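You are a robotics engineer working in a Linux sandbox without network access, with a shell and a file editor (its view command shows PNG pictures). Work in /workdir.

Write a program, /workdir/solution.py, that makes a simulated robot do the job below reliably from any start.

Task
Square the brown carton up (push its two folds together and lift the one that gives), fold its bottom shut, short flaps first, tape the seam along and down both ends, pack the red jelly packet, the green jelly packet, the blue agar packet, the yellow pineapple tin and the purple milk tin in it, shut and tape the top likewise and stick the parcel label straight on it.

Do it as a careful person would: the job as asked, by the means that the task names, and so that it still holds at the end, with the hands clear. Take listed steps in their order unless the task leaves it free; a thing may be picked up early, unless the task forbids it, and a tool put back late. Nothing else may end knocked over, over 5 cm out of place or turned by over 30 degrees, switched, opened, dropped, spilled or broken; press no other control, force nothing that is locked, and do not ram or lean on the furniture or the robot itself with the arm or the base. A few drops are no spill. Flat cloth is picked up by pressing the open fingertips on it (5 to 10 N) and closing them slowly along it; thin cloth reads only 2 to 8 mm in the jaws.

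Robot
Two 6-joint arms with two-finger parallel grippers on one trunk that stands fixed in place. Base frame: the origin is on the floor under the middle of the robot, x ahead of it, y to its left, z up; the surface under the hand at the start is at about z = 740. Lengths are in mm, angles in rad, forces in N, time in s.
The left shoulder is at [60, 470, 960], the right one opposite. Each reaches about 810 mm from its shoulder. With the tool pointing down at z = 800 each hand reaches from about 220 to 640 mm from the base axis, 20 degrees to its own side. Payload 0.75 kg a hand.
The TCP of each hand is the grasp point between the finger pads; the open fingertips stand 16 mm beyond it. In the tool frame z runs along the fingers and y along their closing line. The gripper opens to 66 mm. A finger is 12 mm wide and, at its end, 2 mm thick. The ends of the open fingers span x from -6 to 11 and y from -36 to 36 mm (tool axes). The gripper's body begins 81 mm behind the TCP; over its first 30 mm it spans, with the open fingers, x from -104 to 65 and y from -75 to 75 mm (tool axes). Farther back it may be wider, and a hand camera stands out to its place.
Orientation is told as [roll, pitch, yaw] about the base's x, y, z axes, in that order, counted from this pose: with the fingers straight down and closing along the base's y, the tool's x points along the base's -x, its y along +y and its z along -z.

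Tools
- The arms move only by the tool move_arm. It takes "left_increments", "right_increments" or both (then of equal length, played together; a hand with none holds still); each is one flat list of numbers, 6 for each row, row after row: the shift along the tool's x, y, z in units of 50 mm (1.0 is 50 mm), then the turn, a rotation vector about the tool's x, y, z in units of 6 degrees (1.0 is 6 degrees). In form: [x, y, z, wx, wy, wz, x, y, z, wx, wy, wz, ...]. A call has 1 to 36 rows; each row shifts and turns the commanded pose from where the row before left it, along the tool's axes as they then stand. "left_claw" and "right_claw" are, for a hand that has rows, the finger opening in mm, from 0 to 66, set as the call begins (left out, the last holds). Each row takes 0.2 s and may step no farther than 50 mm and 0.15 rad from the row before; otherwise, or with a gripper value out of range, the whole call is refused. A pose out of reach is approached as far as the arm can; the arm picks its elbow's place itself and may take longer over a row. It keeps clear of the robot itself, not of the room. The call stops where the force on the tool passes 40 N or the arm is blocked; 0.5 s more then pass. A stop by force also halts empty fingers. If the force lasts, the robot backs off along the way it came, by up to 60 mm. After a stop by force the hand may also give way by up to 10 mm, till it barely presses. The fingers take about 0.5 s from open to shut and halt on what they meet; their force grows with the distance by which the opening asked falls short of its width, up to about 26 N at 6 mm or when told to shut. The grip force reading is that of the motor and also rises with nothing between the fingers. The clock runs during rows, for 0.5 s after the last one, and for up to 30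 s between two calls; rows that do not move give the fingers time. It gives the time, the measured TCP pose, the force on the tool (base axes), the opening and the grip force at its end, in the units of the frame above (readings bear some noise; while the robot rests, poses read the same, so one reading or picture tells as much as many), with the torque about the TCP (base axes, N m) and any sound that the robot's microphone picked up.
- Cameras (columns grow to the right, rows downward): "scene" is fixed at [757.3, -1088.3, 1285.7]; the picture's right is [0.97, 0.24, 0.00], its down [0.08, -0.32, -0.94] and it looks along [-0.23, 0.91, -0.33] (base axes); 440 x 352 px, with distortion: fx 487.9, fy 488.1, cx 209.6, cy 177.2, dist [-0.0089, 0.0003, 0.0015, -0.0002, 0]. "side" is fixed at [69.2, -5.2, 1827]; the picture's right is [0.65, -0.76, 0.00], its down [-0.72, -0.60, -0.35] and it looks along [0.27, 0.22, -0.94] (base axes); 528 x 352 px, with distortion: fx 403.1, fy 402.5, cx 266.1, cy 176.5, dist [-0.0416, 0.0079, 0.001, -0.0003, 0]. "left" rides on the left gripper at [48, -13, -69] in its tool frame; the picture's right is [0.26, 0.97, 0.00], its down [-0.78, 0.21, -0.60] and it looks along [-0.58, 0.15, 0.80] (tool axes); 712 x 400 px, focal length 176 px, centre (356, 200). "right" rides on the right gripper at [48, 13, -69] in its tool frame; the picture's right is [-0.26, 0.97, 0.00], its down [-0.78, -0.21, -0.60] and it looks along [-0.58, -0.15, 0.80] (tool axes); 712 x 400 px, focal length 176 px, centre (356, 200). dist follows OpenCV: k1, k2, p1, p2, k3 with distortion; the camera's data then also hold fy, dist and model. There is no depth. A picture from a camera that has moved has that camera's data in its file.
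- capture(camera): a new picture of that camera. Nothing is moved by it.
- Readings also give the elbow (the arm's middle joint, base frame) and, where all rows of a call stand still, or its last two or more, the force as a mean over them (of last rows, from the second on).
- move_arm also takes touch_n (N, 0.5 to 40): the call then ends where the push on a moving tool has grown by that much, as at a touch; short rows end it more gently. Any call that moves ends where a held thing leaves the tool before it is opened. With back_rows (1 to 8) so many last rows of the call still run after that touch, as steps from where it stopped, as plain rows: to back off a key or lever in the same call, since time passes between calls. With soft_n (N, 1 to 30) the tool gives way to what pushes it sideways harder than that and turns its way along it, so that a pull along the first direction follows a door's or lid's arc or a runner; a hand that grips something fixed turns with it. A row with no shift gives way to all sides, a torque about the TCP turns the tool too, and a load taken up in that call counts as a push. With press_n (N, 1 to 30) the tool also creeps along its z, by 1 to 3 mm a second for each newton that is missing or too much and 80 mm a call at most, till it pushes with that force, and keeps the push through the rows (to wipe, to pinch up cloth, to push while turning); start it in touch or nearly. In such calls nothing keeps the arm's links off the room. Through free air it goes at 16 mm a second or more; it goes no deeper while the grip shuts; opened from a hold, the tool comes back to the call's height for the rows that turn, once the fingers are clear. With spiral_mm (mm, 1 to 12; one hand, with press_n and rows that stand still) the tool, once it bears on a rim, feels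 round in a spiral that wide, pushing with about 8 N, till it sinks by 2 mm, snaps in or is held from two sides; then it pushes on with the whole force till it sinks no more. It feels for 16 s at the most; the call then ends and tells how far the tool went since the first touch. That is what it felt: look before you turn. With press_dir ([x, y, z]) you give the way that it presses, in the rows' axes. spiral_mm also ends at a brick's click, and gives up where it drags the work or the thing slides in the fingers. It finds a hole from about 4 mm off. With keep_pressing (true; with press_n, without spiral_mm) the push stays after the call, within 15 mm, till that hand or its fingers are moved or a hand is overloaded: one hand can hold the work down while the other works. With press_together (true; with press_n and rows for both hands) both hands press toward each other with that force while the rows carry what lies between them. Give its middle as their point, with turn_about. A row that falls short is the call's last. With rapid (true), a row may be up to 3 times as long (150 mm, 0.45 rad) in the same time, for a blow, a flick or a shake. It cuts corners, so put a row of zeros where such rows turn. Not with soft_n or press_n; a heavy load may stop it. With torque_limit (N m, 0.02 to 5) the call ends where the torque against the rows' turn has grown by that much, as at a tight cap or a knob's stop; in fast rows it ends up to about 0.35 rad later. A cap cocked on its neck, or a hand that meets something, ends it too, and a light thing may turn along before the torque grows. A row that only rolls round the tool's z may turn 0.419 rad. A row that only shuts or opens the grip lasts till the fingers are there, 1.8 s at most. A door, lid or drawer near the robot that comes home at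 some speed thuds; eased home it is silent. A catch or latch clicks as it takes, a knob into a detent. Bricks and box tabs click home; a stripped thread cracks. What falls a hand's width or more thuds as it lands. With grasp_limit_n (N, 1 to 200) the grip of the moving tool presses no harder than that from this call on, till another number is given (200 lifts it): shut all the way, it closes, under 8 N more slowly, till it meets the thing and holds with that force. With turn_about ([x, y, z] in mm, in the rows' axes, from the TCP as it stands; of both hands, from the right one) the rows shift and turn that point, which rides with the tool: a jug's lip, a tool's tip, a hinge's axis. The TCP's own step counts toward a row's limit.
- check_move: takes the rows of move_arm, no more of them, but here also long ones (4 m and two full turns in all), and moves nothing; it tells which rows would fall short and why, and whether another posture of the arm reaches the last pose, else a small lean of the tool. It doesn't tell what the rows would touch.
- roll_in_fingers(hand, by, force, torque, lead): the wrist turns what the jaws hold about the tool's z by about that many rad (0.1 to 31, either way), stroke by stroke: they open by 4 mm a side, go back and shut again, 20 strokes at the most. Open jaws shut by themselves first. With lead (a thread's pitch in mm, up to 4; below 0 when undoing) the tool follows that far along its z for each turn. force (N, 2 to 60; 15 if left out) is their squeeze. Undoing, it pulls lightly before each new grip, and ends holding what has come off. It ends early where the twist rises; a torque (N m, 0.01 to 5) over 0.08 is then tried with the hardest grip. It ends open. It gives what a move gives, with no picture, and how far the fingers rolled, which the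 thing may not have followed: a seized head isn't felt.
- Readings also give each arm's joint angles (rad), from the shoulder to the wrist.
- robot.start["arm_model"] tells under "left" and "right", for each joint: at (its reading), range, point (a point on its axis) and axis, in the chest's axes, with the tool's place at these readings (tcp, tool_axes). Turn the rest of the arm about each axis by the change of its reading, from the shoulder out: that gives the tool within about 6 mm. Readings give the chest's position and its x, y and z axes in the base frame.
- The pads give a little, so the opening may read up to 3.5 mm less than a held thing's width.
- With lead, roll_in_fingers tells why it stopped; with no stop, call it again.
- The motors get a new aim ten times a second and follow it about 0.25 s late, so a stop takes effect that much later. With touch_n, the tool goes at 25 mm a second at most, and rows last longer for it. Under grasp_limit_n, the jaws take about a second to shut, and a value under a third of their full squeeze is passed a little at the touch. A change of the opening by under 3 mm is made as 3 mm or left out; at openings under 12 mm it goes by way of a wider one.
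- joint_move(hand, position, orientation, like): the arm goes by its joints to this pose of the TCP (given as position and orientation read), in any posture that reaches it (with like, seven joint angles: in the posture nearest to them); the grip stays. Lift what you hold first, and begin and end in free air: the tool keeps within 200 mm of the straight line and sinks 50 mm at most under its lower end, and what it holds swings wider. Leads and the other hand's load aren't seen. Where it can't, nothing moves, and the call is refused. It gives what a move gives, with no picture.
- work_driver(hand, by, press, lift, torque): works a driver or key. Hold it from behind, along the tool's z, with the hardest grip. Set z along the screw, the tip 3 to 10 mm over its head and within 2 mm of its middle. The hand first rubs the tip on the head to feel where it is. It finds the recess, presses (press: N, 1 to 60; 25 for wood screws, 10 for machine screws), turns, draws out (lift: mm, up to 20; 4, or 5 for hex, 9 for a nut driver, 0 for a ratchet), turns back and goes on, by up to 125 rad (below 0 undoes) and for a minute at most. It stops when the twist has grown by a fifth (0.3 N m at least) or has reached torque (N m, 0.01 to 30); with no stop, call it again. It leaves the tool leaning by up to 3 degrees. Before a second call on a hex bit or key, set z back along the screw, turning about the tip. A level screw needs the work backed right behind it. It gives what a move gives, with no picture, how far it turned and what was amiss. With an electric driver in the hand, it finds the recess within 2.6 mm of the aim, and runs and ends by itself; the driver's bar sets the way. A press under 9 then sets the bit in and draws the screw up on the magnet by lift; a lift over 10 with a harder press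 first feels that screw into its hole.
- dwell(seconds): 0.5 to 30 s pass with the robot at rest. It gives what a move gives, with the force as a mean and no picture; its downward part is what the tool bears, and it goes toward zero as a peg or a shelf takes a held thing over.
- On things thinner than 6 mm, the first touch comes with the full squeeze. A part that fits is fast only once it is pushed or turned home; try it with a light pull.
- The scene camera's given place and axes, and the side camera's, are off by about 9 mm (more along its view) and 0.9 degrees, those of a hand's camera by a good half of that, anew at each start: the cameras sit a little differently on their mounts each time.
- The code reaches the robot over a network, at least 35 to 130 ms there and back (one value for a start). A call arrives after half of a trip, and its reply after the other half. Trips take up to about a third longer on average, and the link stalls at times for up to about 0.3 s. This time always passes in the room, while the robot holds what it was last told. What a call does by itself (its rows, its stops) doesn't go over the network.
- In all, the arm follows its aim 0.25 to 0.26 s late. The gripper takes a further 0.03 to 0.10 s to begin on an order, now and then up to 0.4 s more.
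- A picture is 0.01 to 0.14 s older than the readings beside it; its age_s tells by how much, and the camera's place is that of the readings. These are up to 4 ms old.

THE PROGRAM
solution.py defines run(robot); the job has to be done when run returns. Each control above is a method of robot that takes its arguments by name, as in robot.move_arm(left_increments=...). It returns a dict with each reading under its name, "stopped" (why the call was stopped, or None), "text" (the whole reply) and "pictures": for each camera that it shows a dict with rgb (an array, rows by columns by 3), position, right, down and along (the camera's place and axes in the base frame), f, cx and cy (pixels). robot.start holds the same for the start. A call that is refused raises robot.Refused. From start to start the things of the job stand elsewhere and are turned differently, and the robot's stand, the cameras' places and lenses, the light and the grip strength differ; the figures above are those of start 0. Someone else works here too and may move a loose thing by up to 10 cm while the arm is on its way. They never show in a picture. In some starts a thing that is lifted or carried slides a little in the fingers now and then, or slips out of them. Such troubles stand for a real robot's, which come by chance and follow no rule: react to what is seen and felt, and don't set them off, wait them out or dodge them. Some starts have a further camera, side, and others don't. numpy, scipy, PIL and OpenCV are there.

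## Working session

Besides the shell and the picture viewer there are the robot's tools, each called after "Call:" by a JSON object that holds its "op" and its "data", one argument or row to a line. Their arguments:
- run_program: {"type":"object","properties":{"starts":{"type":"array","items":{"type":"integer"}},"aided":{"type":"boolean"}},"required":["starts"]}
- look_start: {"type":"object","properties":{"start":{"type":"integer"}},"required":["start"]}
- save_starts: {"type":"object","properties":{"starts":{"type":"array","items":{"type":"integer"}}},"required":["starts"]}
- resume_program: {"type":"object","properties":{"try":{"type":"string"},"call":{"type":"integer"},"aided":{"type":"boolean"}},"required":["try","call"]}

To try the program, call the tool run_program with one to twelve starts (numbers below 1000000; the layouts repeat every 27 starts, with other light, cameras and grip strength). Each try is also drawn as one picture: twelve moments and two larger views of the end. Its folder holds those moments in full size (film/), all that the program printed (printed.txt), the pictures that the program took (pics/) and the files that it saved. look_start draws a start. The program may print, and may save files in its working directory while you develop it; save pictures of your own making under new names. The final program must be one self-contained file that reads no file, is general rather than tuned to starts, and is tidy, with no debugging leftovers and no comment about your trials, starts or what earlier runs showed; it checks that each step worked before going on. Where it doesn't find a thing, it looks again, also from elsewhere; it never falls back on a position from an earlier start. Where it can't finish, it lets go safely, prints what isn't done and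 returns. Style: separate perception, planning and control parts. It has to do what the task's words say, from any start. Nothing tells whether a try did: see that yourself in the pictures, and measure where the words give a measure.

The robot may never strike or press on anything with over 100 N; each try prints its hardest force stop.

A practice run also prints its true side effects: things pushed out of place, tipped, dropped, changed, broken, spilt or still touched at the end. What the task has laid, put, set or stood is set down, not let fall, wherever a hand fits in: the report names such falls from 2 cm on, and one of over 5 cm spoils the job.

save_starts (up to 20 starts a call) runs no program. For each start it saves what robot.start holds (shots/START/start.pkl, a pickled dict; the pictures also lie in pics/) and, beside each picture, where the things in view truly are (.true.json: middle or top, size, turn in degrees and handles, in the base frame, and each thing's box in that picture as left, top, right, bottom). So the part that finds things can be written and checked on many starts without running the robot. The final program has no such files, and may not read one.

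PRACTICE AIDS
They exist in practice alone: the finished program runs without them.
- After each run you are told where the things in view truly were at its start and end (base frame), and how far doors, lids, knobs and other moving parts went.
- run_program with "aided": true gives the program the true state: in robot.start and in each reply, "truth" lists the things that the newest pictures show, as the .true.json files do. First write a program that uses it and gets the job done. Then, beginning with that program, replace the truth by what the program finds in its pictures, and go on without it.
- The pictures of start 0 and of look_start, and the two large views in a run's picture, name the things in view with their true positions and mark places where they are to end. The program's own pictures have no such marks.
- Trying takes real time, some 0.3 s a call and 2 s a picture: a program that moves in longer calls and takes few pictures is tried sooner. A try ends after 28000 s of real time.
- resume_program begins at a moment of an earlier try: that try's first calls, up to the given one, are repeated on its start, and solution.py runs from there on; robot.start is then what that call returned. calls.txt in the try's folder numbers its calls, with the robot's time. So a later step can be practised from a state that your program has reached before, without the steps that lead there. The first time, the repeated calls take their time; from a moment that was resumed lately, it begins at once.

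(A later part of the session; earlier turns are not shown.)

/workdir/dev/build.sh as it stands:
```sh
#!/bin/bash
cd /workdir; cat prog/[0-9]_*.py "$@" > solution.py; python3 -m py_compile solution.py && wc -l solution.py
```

```bash
cd /workdir; wc -l prog/*; cat dev/go.sh; cat prog/0_base.py
```

```text
  171 prog/0_base.py
  596 prog/1_see.py
  494 prog/2_plan.py
  151 prog/3_control.py
  473 prog/4_job.py
 1885 total
#!/bin/bash
# go.sh "stage stage" "peek stages" [run start stage]
cd /workdir; R=None; [ -n "$3" ] && R="($3,$4,'$5')"
cat > /tmp/go.py <<P
PEEK = set('$2'.split()); WATCH = '$WATCH'.split()
def run(robot): develop(robot, '$1'.split(), $R)
P
dev/build.sh dev/harness.py /tmp/go.py
[ -n "$3" ] && grep "DONE $5" runs/$(printf %03d $3)_start$4/log.txt | cut -c1-40; true
"""Square up, fold, tape, pack and label a carton with two arms.

Lengths are in mm, forces in N, joint angles in rad and all other angles in degrees.
The file has five parts: geometry, perception, planning, control and the job.
"""
from dataclasses import astuple, dataclass, field, replace
from typing import Callable

import cv2
import numpy as np
from scipy.ndimage import map_coordinates
from scipy.spatial.transform import Rotation

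# ======================================================================================
# Geometry
# ======================================================================================

DEG = np.pi / 180
X, Y, Z = np.eye(3)
ZERO = np.zeros(3)
HANDS = ('left', 'right')
SIDES = (('left', 1), ('right', -1))
TABLE = 740.0
DOWN = np.diag([-1.0, 1.0, -1.0])


class Trouble(Exception):
    """A step can't be carried out, or didn't work."""


class Unreachable(Trouble):
    """A planned move lies beyond an arm's reach."""


def vec(*values):
    return np.array(values, float)


def unit(v):
    return v / np.linalg.norm(v)


def turn(rotvec):
    return cv2.Rodrigues(np.asarray(rotvec, float))[0]


def about(axis, degrees):
    return turn(axis * degrees * DEG)


def rotvec(R):
    return Rotation.from_matrix(R).as_rotvec()


def sin(degrees):
    return np.sin(degrees * DEG)


def cos(degrees):
    return np.cos(degrees * DEG)


def heading(v):
    return np.arctan2(v[1], v[0]) / DEG


def wrap(degrees, middle=0.0, period=360.0):
    """The equivalent angle that lies nearest to middle."""
    return middle + (degrees - middle + period / 2) % period - period / 2


def aim(azimuth, tilt, roll=0.0):
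    """Tool axes: fingers tilted from straight down toward an azimuth, then rolled."""
    return about(Z, azimuth) @ about(Y, -tilt) @ DOWN @ about(Z, roll)


@dataclass(frozen=True)
class Spot:
    """Where a thing stands on the table: u runs along it, v across it."""
    x: float
    y: float
    yaw: float

    @property
    def U(self):
        return vec(cos(self.yaw), sin(self.yaw), 0)

    @property
    def V(self):
        return vec(-sin(self.yaw), cos(self.yaw), 0)

    def at(self, u=0.0, v=0.0, height=0.0):
        return vec(self.x, self.y, TABLE + height) + u * self.U + v * self.V

    def local(self, point):
        return about(Z, -self.yaw) @ (point - self.at())

    def shifted(self, u=0.0, v=0.0, yaw=0.0):
        return Spot(*self.at(u, v)[:2], self.yaw + yaw)

    def toward(self, other, share):
        return Spot(self.x + (other.x - self.x) * share, self.y + (other.y - self.y) * share,
                    self.yaw + (other.yaw - self.yaw) * share)

    def distance(self, other):
        return np.hypot(self.x - other.x, self.y - other.y)


SHOULDER = {'left': vec(60, 470, 960), 'right': vec(60, -470, 960)}
JOINT_LOW = vec(-3.054, -1.815, 0.42, -3.054, -1.832, -3.054)
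JOINT_HIGH = vec(3.054, 1.2217, 3.106, 3.054, 2.199, 3.054)
MIRROR = vec(-1, 1, 1, -1, 1, -1)
UPPER_ARM, FOREARM, HAND_LENGTH, ELBOW_OFFSET = 305.9, 300.0, 199.8, 0.196
FLANGE = np.array([[0, 0, 1.0], [0, 1, 0], [-1, 0, 0]])
TIP = 16.0


@dataclass
class Posture:
    """An arm at given joint angles."""
    p: np.ndarray
    R: np.ndarray
    axes: np.ndarray
    pivots: np.ndarray

    def jacobian(self, point):
        """How a point on the tool shifts, and the tool turns, with each joint."""
        return np.vstack([np.cross(self.axes, point - self.pivots).T, self.axes.T])


def forward(hand, q):
    base = turn(Z * q[0])
    lean = q[1] + ELBOW_OFFSET
    shoulder = SHOULDER[hand]
    elbow = shoulder + base @ vec(np.sin(lean), 0, np.cos(lean)) * UPPER_ARM
    forearm = base @ turn(Y * (q[1] + q[2] - np.pi / 2))
    wrist = elbow + FOREARM * forearm[:, 0]
    rolled = forearm @ turn(X * q[3])
    R = rolled @ turn(Y * q[4]) @ turn(X * q[5]) @ FLANGE
    axes = np.array([Z, base[:, 1], base[:, 1], forearm[:, 0], rolled[:, 1], R[:, 2]])
    pivots = np.array([shoulder, shoulder, elbow, wrist, wrist, wrist])
    return Posture(wrist + HAND_LENGTH * R[:, 2], R, axes, pivots)


def inverse(hand, p, R, wrist_up=False):
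    """Joint angles for a tool pose, or None where it is out of reach."""
    d = p - HAND_LENGTH * R[:, 2] - SHOULDER[hand]
    c = (d @ d - UPPER_ARM ** 2 - FOREARM ** 2) / (2 * UPPER_ARM * FOREARM)
    if abs(c) > 1:
        return None
    bend = np.arccos(c)
    q0 = np.arctan2(d[1], d[0])
    q1 = (np.arctan2(np.hypot(d[0], d[1]), d[2]) - ELBOW_OFFSET
          - np.arctan2(FOREARM * np.sin(bend), UPPER_ARM + FOREARM * c))
    q2 = bend + ELBOW_OFFSET
    M = (turn(Z * q0) @ turn(Y * (q1 + q2 - np.pi / 2))).T @ R @ FLANGE.T
    s = -1 if wrist_up else 1
    q = vec(q0, q1, q2, np.arctan2(s * M[1, 0], -s * M[2, 0]),
            s * np.arccos(np.clip(M[0, 0], -1, 1)), np.arctan2(s * M[0, 1], s * M[0, 2]))
    return q if np.all(q > JOINT_LOW + 0.02) and np.all(q < JOINT_HIGH - 0.02) else None


def read_joints(reply, hand):
    q = np.delete(np.array(reply[hand + '_joint angles'], float), 2)
    return q * MIRROR if hand == 'left' else q


def read_pose(reply, hand):
    R = Rotation.from_euler('xyz', reply[hand + '_orientation']).as_matrix() @ DOWN
    return np.array(reply[hand + '_position'], float), R
```

```bash
cd /workdir; cat prog/3_control.py
```

```text
# ======================================================================================
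# Control
# ======================================================================================

JOINT_STIFFNESS = vec(75, 270, 200, 75, 150, 11) * 1000
MAX_ROWS = 36


class Stopped(Trouble):
    """The robot ended a move early."""


@dataclass
class Load:
    """What a hand carries, and the point at which it pushes (tool axes)."""
    weight: float = 0.0
    middle: np.ndarray = field(default_factory=ZERO.copy)
    contact: np.ndarray = field(default_factory=ZERO.copy)


class Arm:
    """Turns true joint angles and wanted pushes into commands for one soft arm."""

    def __init__(self, hand, calibration):
        self.hand = hand
        self.calibration = calibration
        self.load = Load()
        self.command = self.goal = self.drag = None

    def true_joints(self, reply):
        return read_joints(reply, self.hand) + self.calibration.joints(self.hand)

    def reset(self, reply):
        self.command = read_pose(reply, self.hand)
        self.goal = Row(self.true_joints(reply), ZERO)
        self.drag = np.zeros(6)

    def lead(self, posture, q):
        """How far the command has to lie ahead to make up for sag and friction."""
        upper, fore = np.sin(q[1] + ELBOW_OFFSET), np.sin(q[1] + q[2])
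        along = posture.axes @ np.cross(Z, posture.R[:, 2])
        across = posture.axes @ np.cross(Z, posture.R[:, 0])
        sag = vec(0, -17.3 * upper - 8.9 * fore - 3.4 * along[1], -6.9 * fore - 4.9 * along[2],
                  -6.8 * along[3] + 3.4 * across[3], -4.2 * along[4] + 2 * across[4], 0)
        friction = vec(2, 6.5 + 13 * abs(upper), 7 + 2 * along[2], 3.5, 3.5, 3.5)
        return (sag + friction * self.drag) / 1000

    def command_for(self, row):
        posture = forward(self.hand, row.q)
        lift = self.load.weight * Z
        torque = (np.cross(posture.R @ self.load.contact, row.push)
                  + np.cross(posture.R @ self.load.middle, lift))
        give = posture.jacobian(posture.p).T @ np.r_[row.push + lift, torque] / JOINT_STIFFNESS
        q = row.q - self.calibration.joints(self.hand) + self.lead(posture, row.q) + give
        aimed = forward(self.hand, q)
        return aimed.p, aimed.R

    def advance(self, row):
        """The shift and turn, in the robot's units, that lead on to this row."""
        self.drag = np.clip(self.drag + (row.q - self.goal.q) / 0.004, -1, 1)
        (p0, R0), (p1, R1) = self.command, self.command_for(row)
        shift, spin = R0.T @ (p1 - p0), rotvec(R0.T @ R1)
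        shift *= min(1, 49.5 / max(np.linalg.norm(shift), 1e-9))
        spin *= min(1, 0.148 / max(np.linalg.norm(spin), 1e-9))
        self.command, self.goal = (p0 + R0 @ shift, R0 @ turn(spin)), row
        return [*(shift / 50), *(spin / (6 * DEG))]


class Arms:
    """Both arms: plays planned ways and tells how they went."""

    def __init__(self, robot, calibration):
        self.robot = robot
        self.reply = robot.start
        self.arm = {hand: Arm(hand, calibration) for hand in HANDS}
        self.sounds = []
        self.reset()

    def reset(self):
        for arm in self.arm.values():
            arm.reset(self.reply)

    def take(self, reply):
        self.reply = reply
        if reply.get('heard'):
            self.sounds.append(str(reply['heard']))

    def pose(self, hand):
        return forward(hand, self.arm[hand].true_joints(self.reply))

    def goal(self, hand):
        row = self.arm[hand].goal
        posture = forward(hand, row.q)
        return Way(posture.p, posture.R, row.push, wrist_up=row.q[4] < 0)

    def gap(self, hand):
        return self.reply[hand + '_finger_gap']

    def carry(self, hand, load=None):
        self.arm[hand].load = load or Load()

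    def jump(self, hand, q):
        """A move by the joints, after which the commanded pose is known."""
        arm = self.arm[hand]
        arm.goal, arm.drag = Row(q, ZERO), np.zeros(6)
        p, R = arm.command = arm.command_for(arm.goal)
        like = np.insert(q * MIRROR if hand == 'left' else q, 2, 0.0)
        angles = Rotation.from_matrix(R @ DOWN).as_euler('xyz')
        self.take(self.robot.joint_move(hand=hand, position=p.tolist(),
                                        orientation=angles.tolist(), like=like.tolist()))

    def move(self, ways, step=25.0, spin=6.0, hold=0, claw=None, grip=None):
        """Play ways ({hand: way or list}) together; claw is one opening or {hand: opening}."""
        rows = plan_rows({hand: self.arm[hand].goal for hand in ways}, ways, step, spin)
        options = {} if grip is None else {'grasp_limit_n': grip}
        if claw is not None:
            openings = claw if isinstance(claw, dict) else dict.fromkeys(ways, claw)
            options.update({hand + '_claw': float(gap) for hand, gap in openings.items()})
        rows += rows[-1:] * hold
        for first in range(0, len(rows), MAX_ROWS):
            for hand in ways:
                options[hand + '_increments'] = [float(x) for row in rows[first:first + MAX_ROWS]
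                                                 for x in self.arm[hand].advance(row[hand])]
            self.take(self.robot.move_arm(**options))
            if self.reply['stopped'] or any('out of reach' in key for key in self.reply):
                self.reset()
                raise Stopped(self.reply['stopped'] or 'a pose was out of reach')

    def travel(self, ways, height, claw=None):
        """Go to poses by way of a height over the table."""
        self.move({hand: over_the_top(hand, self.goal(hand), way, height) for hand, way in ways.items()},
                  step=40, spin=8, hold=1, claw=claw)

    def rest(self, *hands):
        self.travel({hand: at_joints(hand, REST) for hand in hands}, 290)

    def stay(self, hands, rows, claw=None, grip=None):
        self.move({hand: self.goal(hand) for hand in hands}, hold=rows - 1, claw=claw, grip=grip)

    def shift(self, hand, by, **options):
        goal = self.goal(hand)
        self.move({hand: replace(goal, p=goal.p + by, push=ZERO)}, **options)

    def wait(self, seconds):
        self.take(self.robot.dwell(seconds=seconds))

    def view(self, hand):
        picture = self.robot.capture(camera=hand)['pictures'][hand]
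        return View(hand, read_joints(self.reply, hand), self.gap(hand), picture, self.arm[hand].calibration)
```

```bash
cd /workdir; cat prog/4_job.py
```

```text
# ======================================================================================
# The job
# ======================================================================================

OPEN = 66
LIGHT, FIRM = 12, 200
TRIES = 3
UPRIGHT, SPLAYED, AJAR, SHUT = (0,) * 4, (-48,) * 4, (55, 85, 55, 85), (90,) * 4


class Job:
    """The steps, each of which looks before it acts and checks what it did."""

    def __init__(self, robot):
        self.calibration = Calibration()
        self.arms = Arms(robot, self.calibration)
        self.carton = self.box = self.label = self.gun = self.gun_home = None
        self.shear, self.flipped = 2.0, False
        self.goods = {}

    # ---- Looking -----------------------------------------------------------------------

    def look(self, ways, height=0):
        self.arms.travel(ways, height, claw=OPEN)
        return [self.arms.view(hand) for hand in ways]

    def search(self, name, find, glances, height=0):
        """Look from one place after another till find(views) gives something."""
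        for number in range(len(GLANCES)):
            try:
                found = find(self.look(glances(number), height if number == 0 else 0))
            except Unreachable:
                continue
            if found:
                return found
        raise Trouble(f'the {name} is not to be seen')

    def close_in(self, name, find, glances, spot, height=0):
        """Follow a thing up till it is seen where it was expected."""
        for _ in range(TRIES + 1):
            found = self.search(name, lambda views: find(views, spot), lambda n: glances(spot, n), height)
            if found.distance(spot) < 20:
                return found
            spot, height = found, 0
        raise Trouble(f'the {name} does not stay in one place')

    def survey(self):
        arms = self.arms
        for hand in HANDS:
            arms.jump(hand, SURVEY[0] * (MIRROR if hand == 'left' else 1))
        views = []
        for q in SURVEY:
            arms.move({hand: at_joints(hand, q) for hand in HANDS}, step=40, spin=8, hold=1, claw=OPEN)
            views += [arms.view(hand) for hand in HANDS]
        found = calibrate(views, self.calibration)
        if found.match < 0.75:
            raise Trouble('the flat carton is not seen clearly')
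        self.carton = found.spot

        def place(sought, avoid=None):
            spots = sought.guess(views, avoid=avoid)
            if not spots:
                raise Trouble(f'the {sought.name} is not to be seen')
            return spots[0]
        self.gun = place(sought_gun(False))
        self.label = place(SOUGHT_LABEL)
        self.goods = {good: place(sought_good(good), self.gun if good.kind == 'red' else None) for good in GOODS}
        arms.rest(*HANDS)

    def repeat(self, failure, attempt):
        """Call attempt(number) till it succeeds."""
        for number in range(TRIES):
            try:
                if attempt(number):
                    return
            except Stopped:
                self.back_off()
        raise Trouble(failure)

    def back_off(self):
        for hand in HANDS:
            self.arms.carry(hand)
        self.arms.stay(HANDS, 4, claw=OPEN)
        self.arms.move({hand: highest(hand, self.arms.goal(hand), 260) for hand in HANDS}, step=15)

    # ---- The tape gun on the table -----------------------------------------------------

    def see_gun(self):
        def find(views, spot):
            found = find_gun(views, spot, self.flipped)
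            if found:
                self.flipped = found[1]
                return found[0]

        def glances(spot, number):
            return {'right': glance(spot.at(95 if self.flipped else -75, 0, GUN_AXIS), aim(spot.yaw, 0), (0, 0, 90), number)}
        self.gun = self.close_in('tape gun', find, glances, self.gun, 200)

    def holds_gun(self):
        return 15 < self.arms.gap('right') < 27

    def grasp_gun(self, grip):
        """Take the handle lightly, so that the gun can swing in the fingers."""
        way = gun_held(self.gun, self.flipped, grip)
        self.arms.move({'right': raised(way, 45)}, claw=52)
        self.arms.move({'right': way}, step=10)
        self.arms.stay(['right'], 9, claw=0, grip=LIGHT)
        self.arms.carry('right', Load(GUN_WEIGHT / 3))
        return self.holds_gun()

    def release_gun(self):
        self.arms.carry('right')
        self.arms.stay(['right'], 4, claw=55)
        self.arms.shift('right', Z * 60)

    def turn_gun_over(self, flipped, target):
        """Turn the gun end over end and lay it at target."""
        def attempt(number):
            if self.flipped != flipped and self.grasp_gun(END_GRIP):
                raising, laying = gun_raising(self.gun, self.flipped), gun_laying(target, flipped)
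                arms.move({'right': raising}, step=15)
                arms.stay(['right'], 3, claw=0, grip=FIRM)
                arms.carry('right', Load(GUN_WEIGHT))
                arms.move({'right': [raised(raising[-1], 55), raised(laying[0], 55), laying[0]]}, step=20)
                arms.carry('right', Load(GUN_WEIGHT / 3))
                arms.move({'right': laying[1:]}, step=15, claw=0, grip=LIGHT)
                self.gun, self.flipped = target, flipped
            self.release_gun()
            self.see_gun()
            return self.flipped == flipped
        arms = self.arms
        self.repeat('the tape gun cannot be turned over', attempt)

    def park_gun(self):
        self.see_gun()
        self.gun_home, self.gun_place = self.gun, gun_park(self.goods.values())
        self.turn_gun_over(True, self.gun_place)
        self.arms.rest('right')

    # ---- Setting the carton up ---------------------------------------------------------

    def see_lying(self):
        def find(views):
            return find_lying(views, self.carton, self.shear)
        middle = self.carton.shifted(u=WIDTH / 2 * cos(self.shear))
        top = 40 + 0.8 * WIDTH * sin(self.shear)
        found = self.search('carton', find, lambda n: box_glance(middle, top, n), 260)
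        self.carton, self.shear = found.spot, found.values[3]

    def bring_carton(self):
        arms = self.arms
        place = squaring_place(self.goods.values())
        for _ in range(TRIES + 1):
            self.see_lying()
            if self.carton.distance(place) < 20 and abs(self.carton.yaw - place.yaw) < 8:
                return
            arms.travel(pressing_flat(self.carton, 40), 160, claw=40)
            arms.move(pressing_flat(self.carton, 10, -4 * Z), step=8, hold=1)
            arms.move(dragging(self.carton, place), step=10, spin=3)
            arms.move({hand: [replace(way, push=-2 * Z), raised(way, 40)]
                       for hand, way in pressing_flat(place, 10).items()}, step=12)
            self.carton = place
        raise Trouble('the carton cannot be brought within reach')

    def span(self):
        left, right = (self.arms.pose(hand) for hand in HANDS)
        return np.linalg.norm(left.p + left.R @ CORNER - right.p - right.R @ CORNER)

    def break_open(self, poke, near):
        """Lift the flat carton by its folds and push them together till it gives."""
        arms, spot = self.arms, self.carton
        arms.travel({hand: raised(way, 40) for hand, way in flat_folds(spot, poke, 0, apart=14).items()}, 160, claw=56)
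        arms.move(flat_folds(spot, poke, 0, apart=14), step=8)
        arms.move(both([flat_folds(spot, poke, 3), flat_folds(spot, poke, 8)]), step=5, hold=2)
        arms.move(both([flat_folds(spot.toward(near, k), poke, 8, k) for k in (0.1, 0.4, 0.7, 1)]), step=10, hold=1)
        flat = LENGTH + WIDTH
        if self.span() > flat - 14:
            for squeeze in range(11, 30, 2):
                arms.move(flat_folds(near, poke, squeeze, 1), hold=1)
                if self.span() < flat - 16:
                    return True
        arms.move(both([flat_folds(near.toward(spot, 1 - k), poke, 7, k) for k in (1, 0.6, 0.3, 0)]), step=10)
        arms.move(flat_folds(spot, poke, 0, apart=14), step=8)
        return False

    def square(self):
        def attempt(number):
            if self.shear < 15:
                self.bring_carton()
            for hand in HANDS:
                arms.carry(hand, Load(contact=CORNER))
            start = self.carton
            if self.shear < 15:
                start = replace(start, x=385)
                held = self.break_open(POKES[number % len(POKES)], start)
            else:
                arms.travel(open_folds(start, self.shear, 0, 0, 25), 220, claw=56)
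                arms.move(open_folds(start, self.shear, 0, 4), step=6)
                held = True
            if held:
                arms.move(overbending(start, place, 144 + 3 * number), step=8)
                arms.move(open_folds(place, 90, 3, 0, 25), step=6)
                self.carton, self.shear = place, 88
            for hand in HANDS:
                arms.carry(hand)
            self.see_lying()
            return abs(self.shear - 90) < 9
        arms, place = self.arms, tube_place(self.goods.values(), self.label)
        self.repeat('the carton does not square up', attempt)

    def stand_up(self):
        arms = self.arms
        tube = self.carton.shifted(u=WIDTH / 2 * cos(self.shear))
        grips = pinch(tube, HALF_WIDTH, 0, 65)
        arms.travel({hand: raised(drawn_back(way, 15), 140) for hand, way in pinch(tube.shifted(v=-50), HALF_WIDTH, 0, 30).items()}, 260, claw=40)
        arms.move({hand: [drawn_back(pinch(tube, HALF_WIDTH, 0, 55)[hand], 45), drawn_back(way, 25)]
                   for hand, way in grips.items()})
        arms.move(grips, step=10)
        arms.stay(HANDS, 7, claw=0, grip=LIGHT)
        first = Spot(393, 0, -90)
        arms.move(tumbling(tube, first), step=15)
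        arms.move(pinch(first, STANDING - 2, tilt=-25), step=5)
        arms.stay(HANDS, 4, claw=20)
        self.box = Box(first, STANDING)
        self.carry_box()

    # ---- The opened box ----------------------------------------------------------------

    def see_box(self, flaps, kind='card', hands=HANDS):
        """Update the box's place; gives its upper flaps' angles."""
        box = self.box
        top = box.top + FLAP * max(0, cos(min(np.abs(flaps))))

        def glances(number):
            return {hand: way for hand, way in box_glance(box.spot, top, number).items() if hand in hands}
        found = self.search('box', lambda views: find_box(views, box.spot, box.middle, flaps, kind), glances, top + 45)
        self.box = replace(box, spot=found.spot)
        return found.values[4:]

    def carry_box(self):
        """The fingers stand open astride the upright short flaps: take the box to the work place."""
        arms, start, middle = self.arms, self.box.spot, self.box.middle
        arms.move(pinch(start, middle, tilt=20))
        arms.stay(HANDS, 7, claw=0, grip=LIGHT)
        arms.move(carrying(start, WORK, middle, 20), step=10)
        arms.move(pinch(WORK, middle - 2, tilt=28), step=5)
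        arms.stay(HANDS, 4, claw=30)
        arms.move(pinch(WORK, middle + 45, tilt=28))
        self.box = Box(WORK, middle)

    def centre_box(self):
        def attempt(number):
            if not centred():
                self.arms.travel(pinch(self.box.spot, self.box.middle + 50), self.box.top + 120, claw=44)
                self.carry_box()
                self.see_box(UPRIGHT)
            return centred()

        def centred():
            return self.box.spot.distance(WORK) < 18 and abs(self.box.spot.yaw - WORK.yaw) < 6
        self.see_box(UPRIGHT)
        self.repeat('the box cannot be brought to the work place', attempt)

    def fold_bottom(self):
        def short_flaps(number):
            arms.travel({hand: ways[0] for hand, ways in self.box.straddling(OVER_SHORT_FLAP).items()}, 255, claw=OPEN)
            arms.move(self.box.straddling(SHORT_FLAP_IN), step=12)
            arms.stay(HANDS, 11, claw=0, grip=LIGHT)
            creased = all(arms.gap(hand) > 3.5 for hand in HANDS)
            arms.stay(HANDS, 4, claw=50)
            arms.move(self.box.straddling(OFF_SHORT_FLAP), step=15)
            self.see_box((0, 100, 0, 100))
            return creased

        def long_flaps(number):
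            outside = {hand: outside_long(self.box, hand, 100, 56) for hand in HANDS}
            arms.travel({hand: ways[0] for hand, ways in outside.items()}, 270, claw=4)
            arms.move(outside, step=15)
            arms.move({hand: folding_long(self.box, hand, 0) for hand in HANDS}, step=7)
            return self.let_long_flaps_go()
        arms = self.arms
        self.centre_box()
        self.repeat('the short bottom flaps do not stay down', short_flaps)
        self.repeat('the long bottom flaps do not fold', long_flaps)

    def let_long_flaps_go(self):
        self.arms.wait(5)
        self.arms.move({hand: off_long(self.box, hand) for hand in HANDS}, step=10)
        return min(self.see_box(AJAR)[::2]) > 38

    # ---- Taping ------------------------------------------------------------------------

    def take_gun(self):
        def attempt(number):
            self.see_gun()
            if not self.flipped:
                self.turn_gun_over(True, self.gun_place)
            if self.grasp_gun(TAPE_GRIP):
                taking = gun_taking(self.gun)
                arms.move({'right': taking[1:-1]}, step=15)
                arms.stay(['right'], 3, claw=0, grip=FIRM)
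                arms.move({'right': taking[-1]}, step=15)
                arms.carry('right', Load(GUN_WEIGHT, GUN_MIDDLE))
                arms.move({'right': [raised(taking[-1], 40), gun_upright(self.gun), SHOWING_GUN]}, step=20, hold=1)
            if self.holds_gun():
                return True
            self.release_gun()
        arms = self.arms
        self.repeat('the tape gun cannot be picked up', attempt)
        self.see_hold()

    def see_hold(self):
        self.look(gun_glance(0), 290)
        self.arms.view('right')
        self.hold = Hold(53, 51, 41)
        self.arms.carry('right', Load(GUN_WEIGHT, GUN_MIDDLE, self.hold.roller))

    def put_gun_down(self):
        arms, taking = self.arms, gun_taking(self.gun_place)
        arms.move({'right': [gun_upright(self.gun_place), raised(taking[-1], 40), taking[-1]]}, step=20)
        arms.carry('right', Load(GUN_WEIGHT / 3))
        arms.move({'right': taking[-2::-1]}, step=15, claw=0, grip=LIGHT)
        self.release_gun()
        self.gun = self.gun_place

    def draw_tape(self):
        arms, box = self.arms, self.box

        def roll(states, **options):
            arms.move({'right': rolling(box, self.hold, states)}, **options)
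        arms.travel({'left': landing(box)[0]}, box.top + 100, claw=OPEN)
        arms.move({'left': landing(box)[1:]}, step=6, spin=3.5)
        roll(to_first_end(box))
        roll(AT_FIRST_END, step=5, hold=3)
        roll(UP_FIRST_END, step=6)
        roll(ONTO_SEAM, step=4, hold=2)
        roll(SEAM_START, step=7)
        arms.move({'left': making_way(box)}, step=10)
        roll(ALONG_SEAM, step=7)
        arms.move({'left': steadying(box)[:2]}, step=15)
        arms.move({'left': steadying(box)[2:]}, step=4)
        roll(DOWN_SECOND_END, step=5)
        roll(CUTTING, step=5, spin=3)
        roll(OFF_SECOND_END, step=15)
        arms.move({'left': steadying(box)[1::-1]}, step=12)

    def tape(self):
        self.take_gun()
        self.see_box(AJAR, hands=['left'])
        self.draw_tape()
        self.put_gun_down()
        self.see_box(SHUT, 'taped card')

    # ---- Turning the box over and filling it -------------------------------------------

    def turn_box(self):
        arms, spot = self.arms, self.box.spot
        arms.travel(by_corners(spot, STANDING + 100, 0, 35, 70, spin=0), 240, claw=OPEN)
        arms.move(both([by_corners(spot, STANDING + 100, 0, 35, 70, spin=spin) for spin in (60, 120, 180)]), spin=8)
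        arms.move(both([by_corners(spot, STANDING, 0, 35, apart) for apart in (45, 4)]), step=10)
        arms.move(by_corners(spot, STANDING, 0, 35, squeeze=12), hold=2)
        arms.move(turning_over(spot, WORK))
        arms.move(by_corners(WORK, SITTING - 2, 180, -35, squeeze=12), step=5)
        arms.move(both([by_corners(WORK, SITTING - 2, 180, -35, 2), by_corners(WORK, SITTING + 13, 180, -35, 50)]), step=7)
        arms.move(by_corners(WORK, 200, 180, -45, 60))
        self.box = Box(turned_over(WORK), SITTING)
        self.centre_box()

    def splay(self):
        arms = self.arms
        for long in (False, True):
            ways = splaying(self.box, long)
            arms.travel({hand: w[0] for hand, w in ways.items()}, 200, claw=4)
            arms.move({hand: w[1:-1] for hand, w in ways.items()}, step=8, hold=5)
            arms.move({hand: w[-1] for hand, w in ways.items()}, step=15)
        self.see_box(SPLAYED)

    def see_good(self, good):
        def glances(spot, number):
            way = picking(good, spot, [])
            return {nearer_hand(spot): glance(way.p, way.R, (0, 0, 85), number)}
        self.goods[good] = self.close_in(good.name, lambda views, spot: find_good(views, good, spot), glances,
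                                         self.goods[good], 215)

    def pack(self, good):
        def attempt(number):
            self.see_good(good)
            spot = self.goods[good]
            hand = nearer_hand(spot)
            way = picking(good, spot, [other for name, other in self.goods.items() if name != good])
            arms.move({hand: raised(way, 45)})
            arms.move({hand: way}, step=12)
            arms.stay([hand], 8, claw=0, grip=10)
            if holds(hand):
                arms.carry(hand, Load(1))
                cell = packing(self.box, good)
                arms.move({hand: [raised(way, 30), highest(hand, way, 215), highest(hand, cell, 215), raised(cell, 50)]}, step=30, spin=7)
            if not holds(hand):
                self.back_off()
                return False
            arms.move({hand: cell}, step=10)
            arms.carry(hand)
            arms.stay([hand], 3, claw=good.width + 6)
            arms.move({hand: [drawn_back(cell, 30), highest(hand, cell, 190)]}, step=20)
            arms.view(hand)
            return True

        def holds(hand):
            return -5 < arms.gap(hand) - good.width < 4
        arms = self.arms
        self.repeat(f'the {good.name} cannot be packed', attempt)
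        del self.goods[good]

    def fill(self):
        self.splay()
        for good in GOODS:
            hand = nearer_hand(self.goods[good])
            self.arms.rest(*(other for other in HANDS if other != hand))
            self.pack(good)

    def fold_top(self):
        arms = self.arms
        self.see_box(SPLAYED)
        box = self.box
        short, bridge = folding_short(box), bridging(box)
        arms.travel({hand: ways[0] for hand, ways in short.items()}, 210, claw=4)
        arms.move({hand: ways[1] for hand, ways in short.items()})
        arms.move({hand: ways[2:] for hand, ways in short.items()}, step=10, hold=10)
        arms.move({'left': on_short(box, 'left', 97, 40), 'right': [box.tips(66, 0, 6, 90, 50), box.tips(80, 0, 66, 90, 50)]}, step=15)
        arms.move({'right': bridge[:2]}, claw=OPEN)
        arms.move({'right': bridge[2:]}, step=8)
        arms.move({'left': [box.tips(-75, 0, 16, -90, 50), box.tips(-110, 0, 96, -90, 50), *outside_long(box, 'left', 165, 20)]}, step=20)
        far = folding_long(box, 'left', -60)
        arms.move({'left': far + [replace(far[-1], push=-14 * Z)]}, step=8)
        arms.move({'right': [raised(bridge[-1], 80), outside_long(box, 'right', 165, 20)[0]]}, step=20)
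        arms.move({'right': outside_long(box, 'right', 165, 20)[1]}, claw=4)
        arms.move({'right': folding_long(box, 'right', -60)}, step=8)
        if not self.let_long_flaps_go():
            raise Trouble('the top flaps do not fold')

    def return_gun(self):
        self.arms.rest('left')
        self.see_gun()
        self.turn_gun_over(False, self.gun_home)
        self.arms.rest('right')

    # ---- The label ---------------------------------------------------------------------

    def see_label(self):
        def glances(spot, number):
            return {'left': glance(spot.at(height=FEEDER), aim(spot.yaw, 30), (0, 0, 90), number)}
        self.label = self.close_in('label', SOUGHT_LABEL.find, glances, self.label, 220)

    def stick_label(self):
        arms, box = self.arms, self.box
        self.see_label()
        peel, lay = peeling(self.label), laying_label(box)
        arms.move({'left': [raised(peel[0], 60), peel[0]]}, claw=24)
        arms.move({'left': peel[1]}, step=8)
        arms.stay(['left'], 8, claw=0, grip=FIRM)
        arms.move({'left': peel[2:]}, step=7)
        arms.view('left')
        arms.move({'left': lay[0], 'right': box.tips(120, -100, 165, 60, 20)}, claw={'right': 44})
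        arms.move({'left': lay[1:5]}, step=5)
        arms.move({'right': raised(dabbing(box, 28)[0], 45)})
        arms.move({'right': dabbing(box, 28)}, step=5)
        arms.move({'left': lay[5]}, claw=12, hold=3)
        arms.move({'left': lay[6:]}, step=8)
        arms.move({'right': dabbing(box, -28)}, step=5)
        arms.shift('right', 100 * Z)
        arms.view('right')
```

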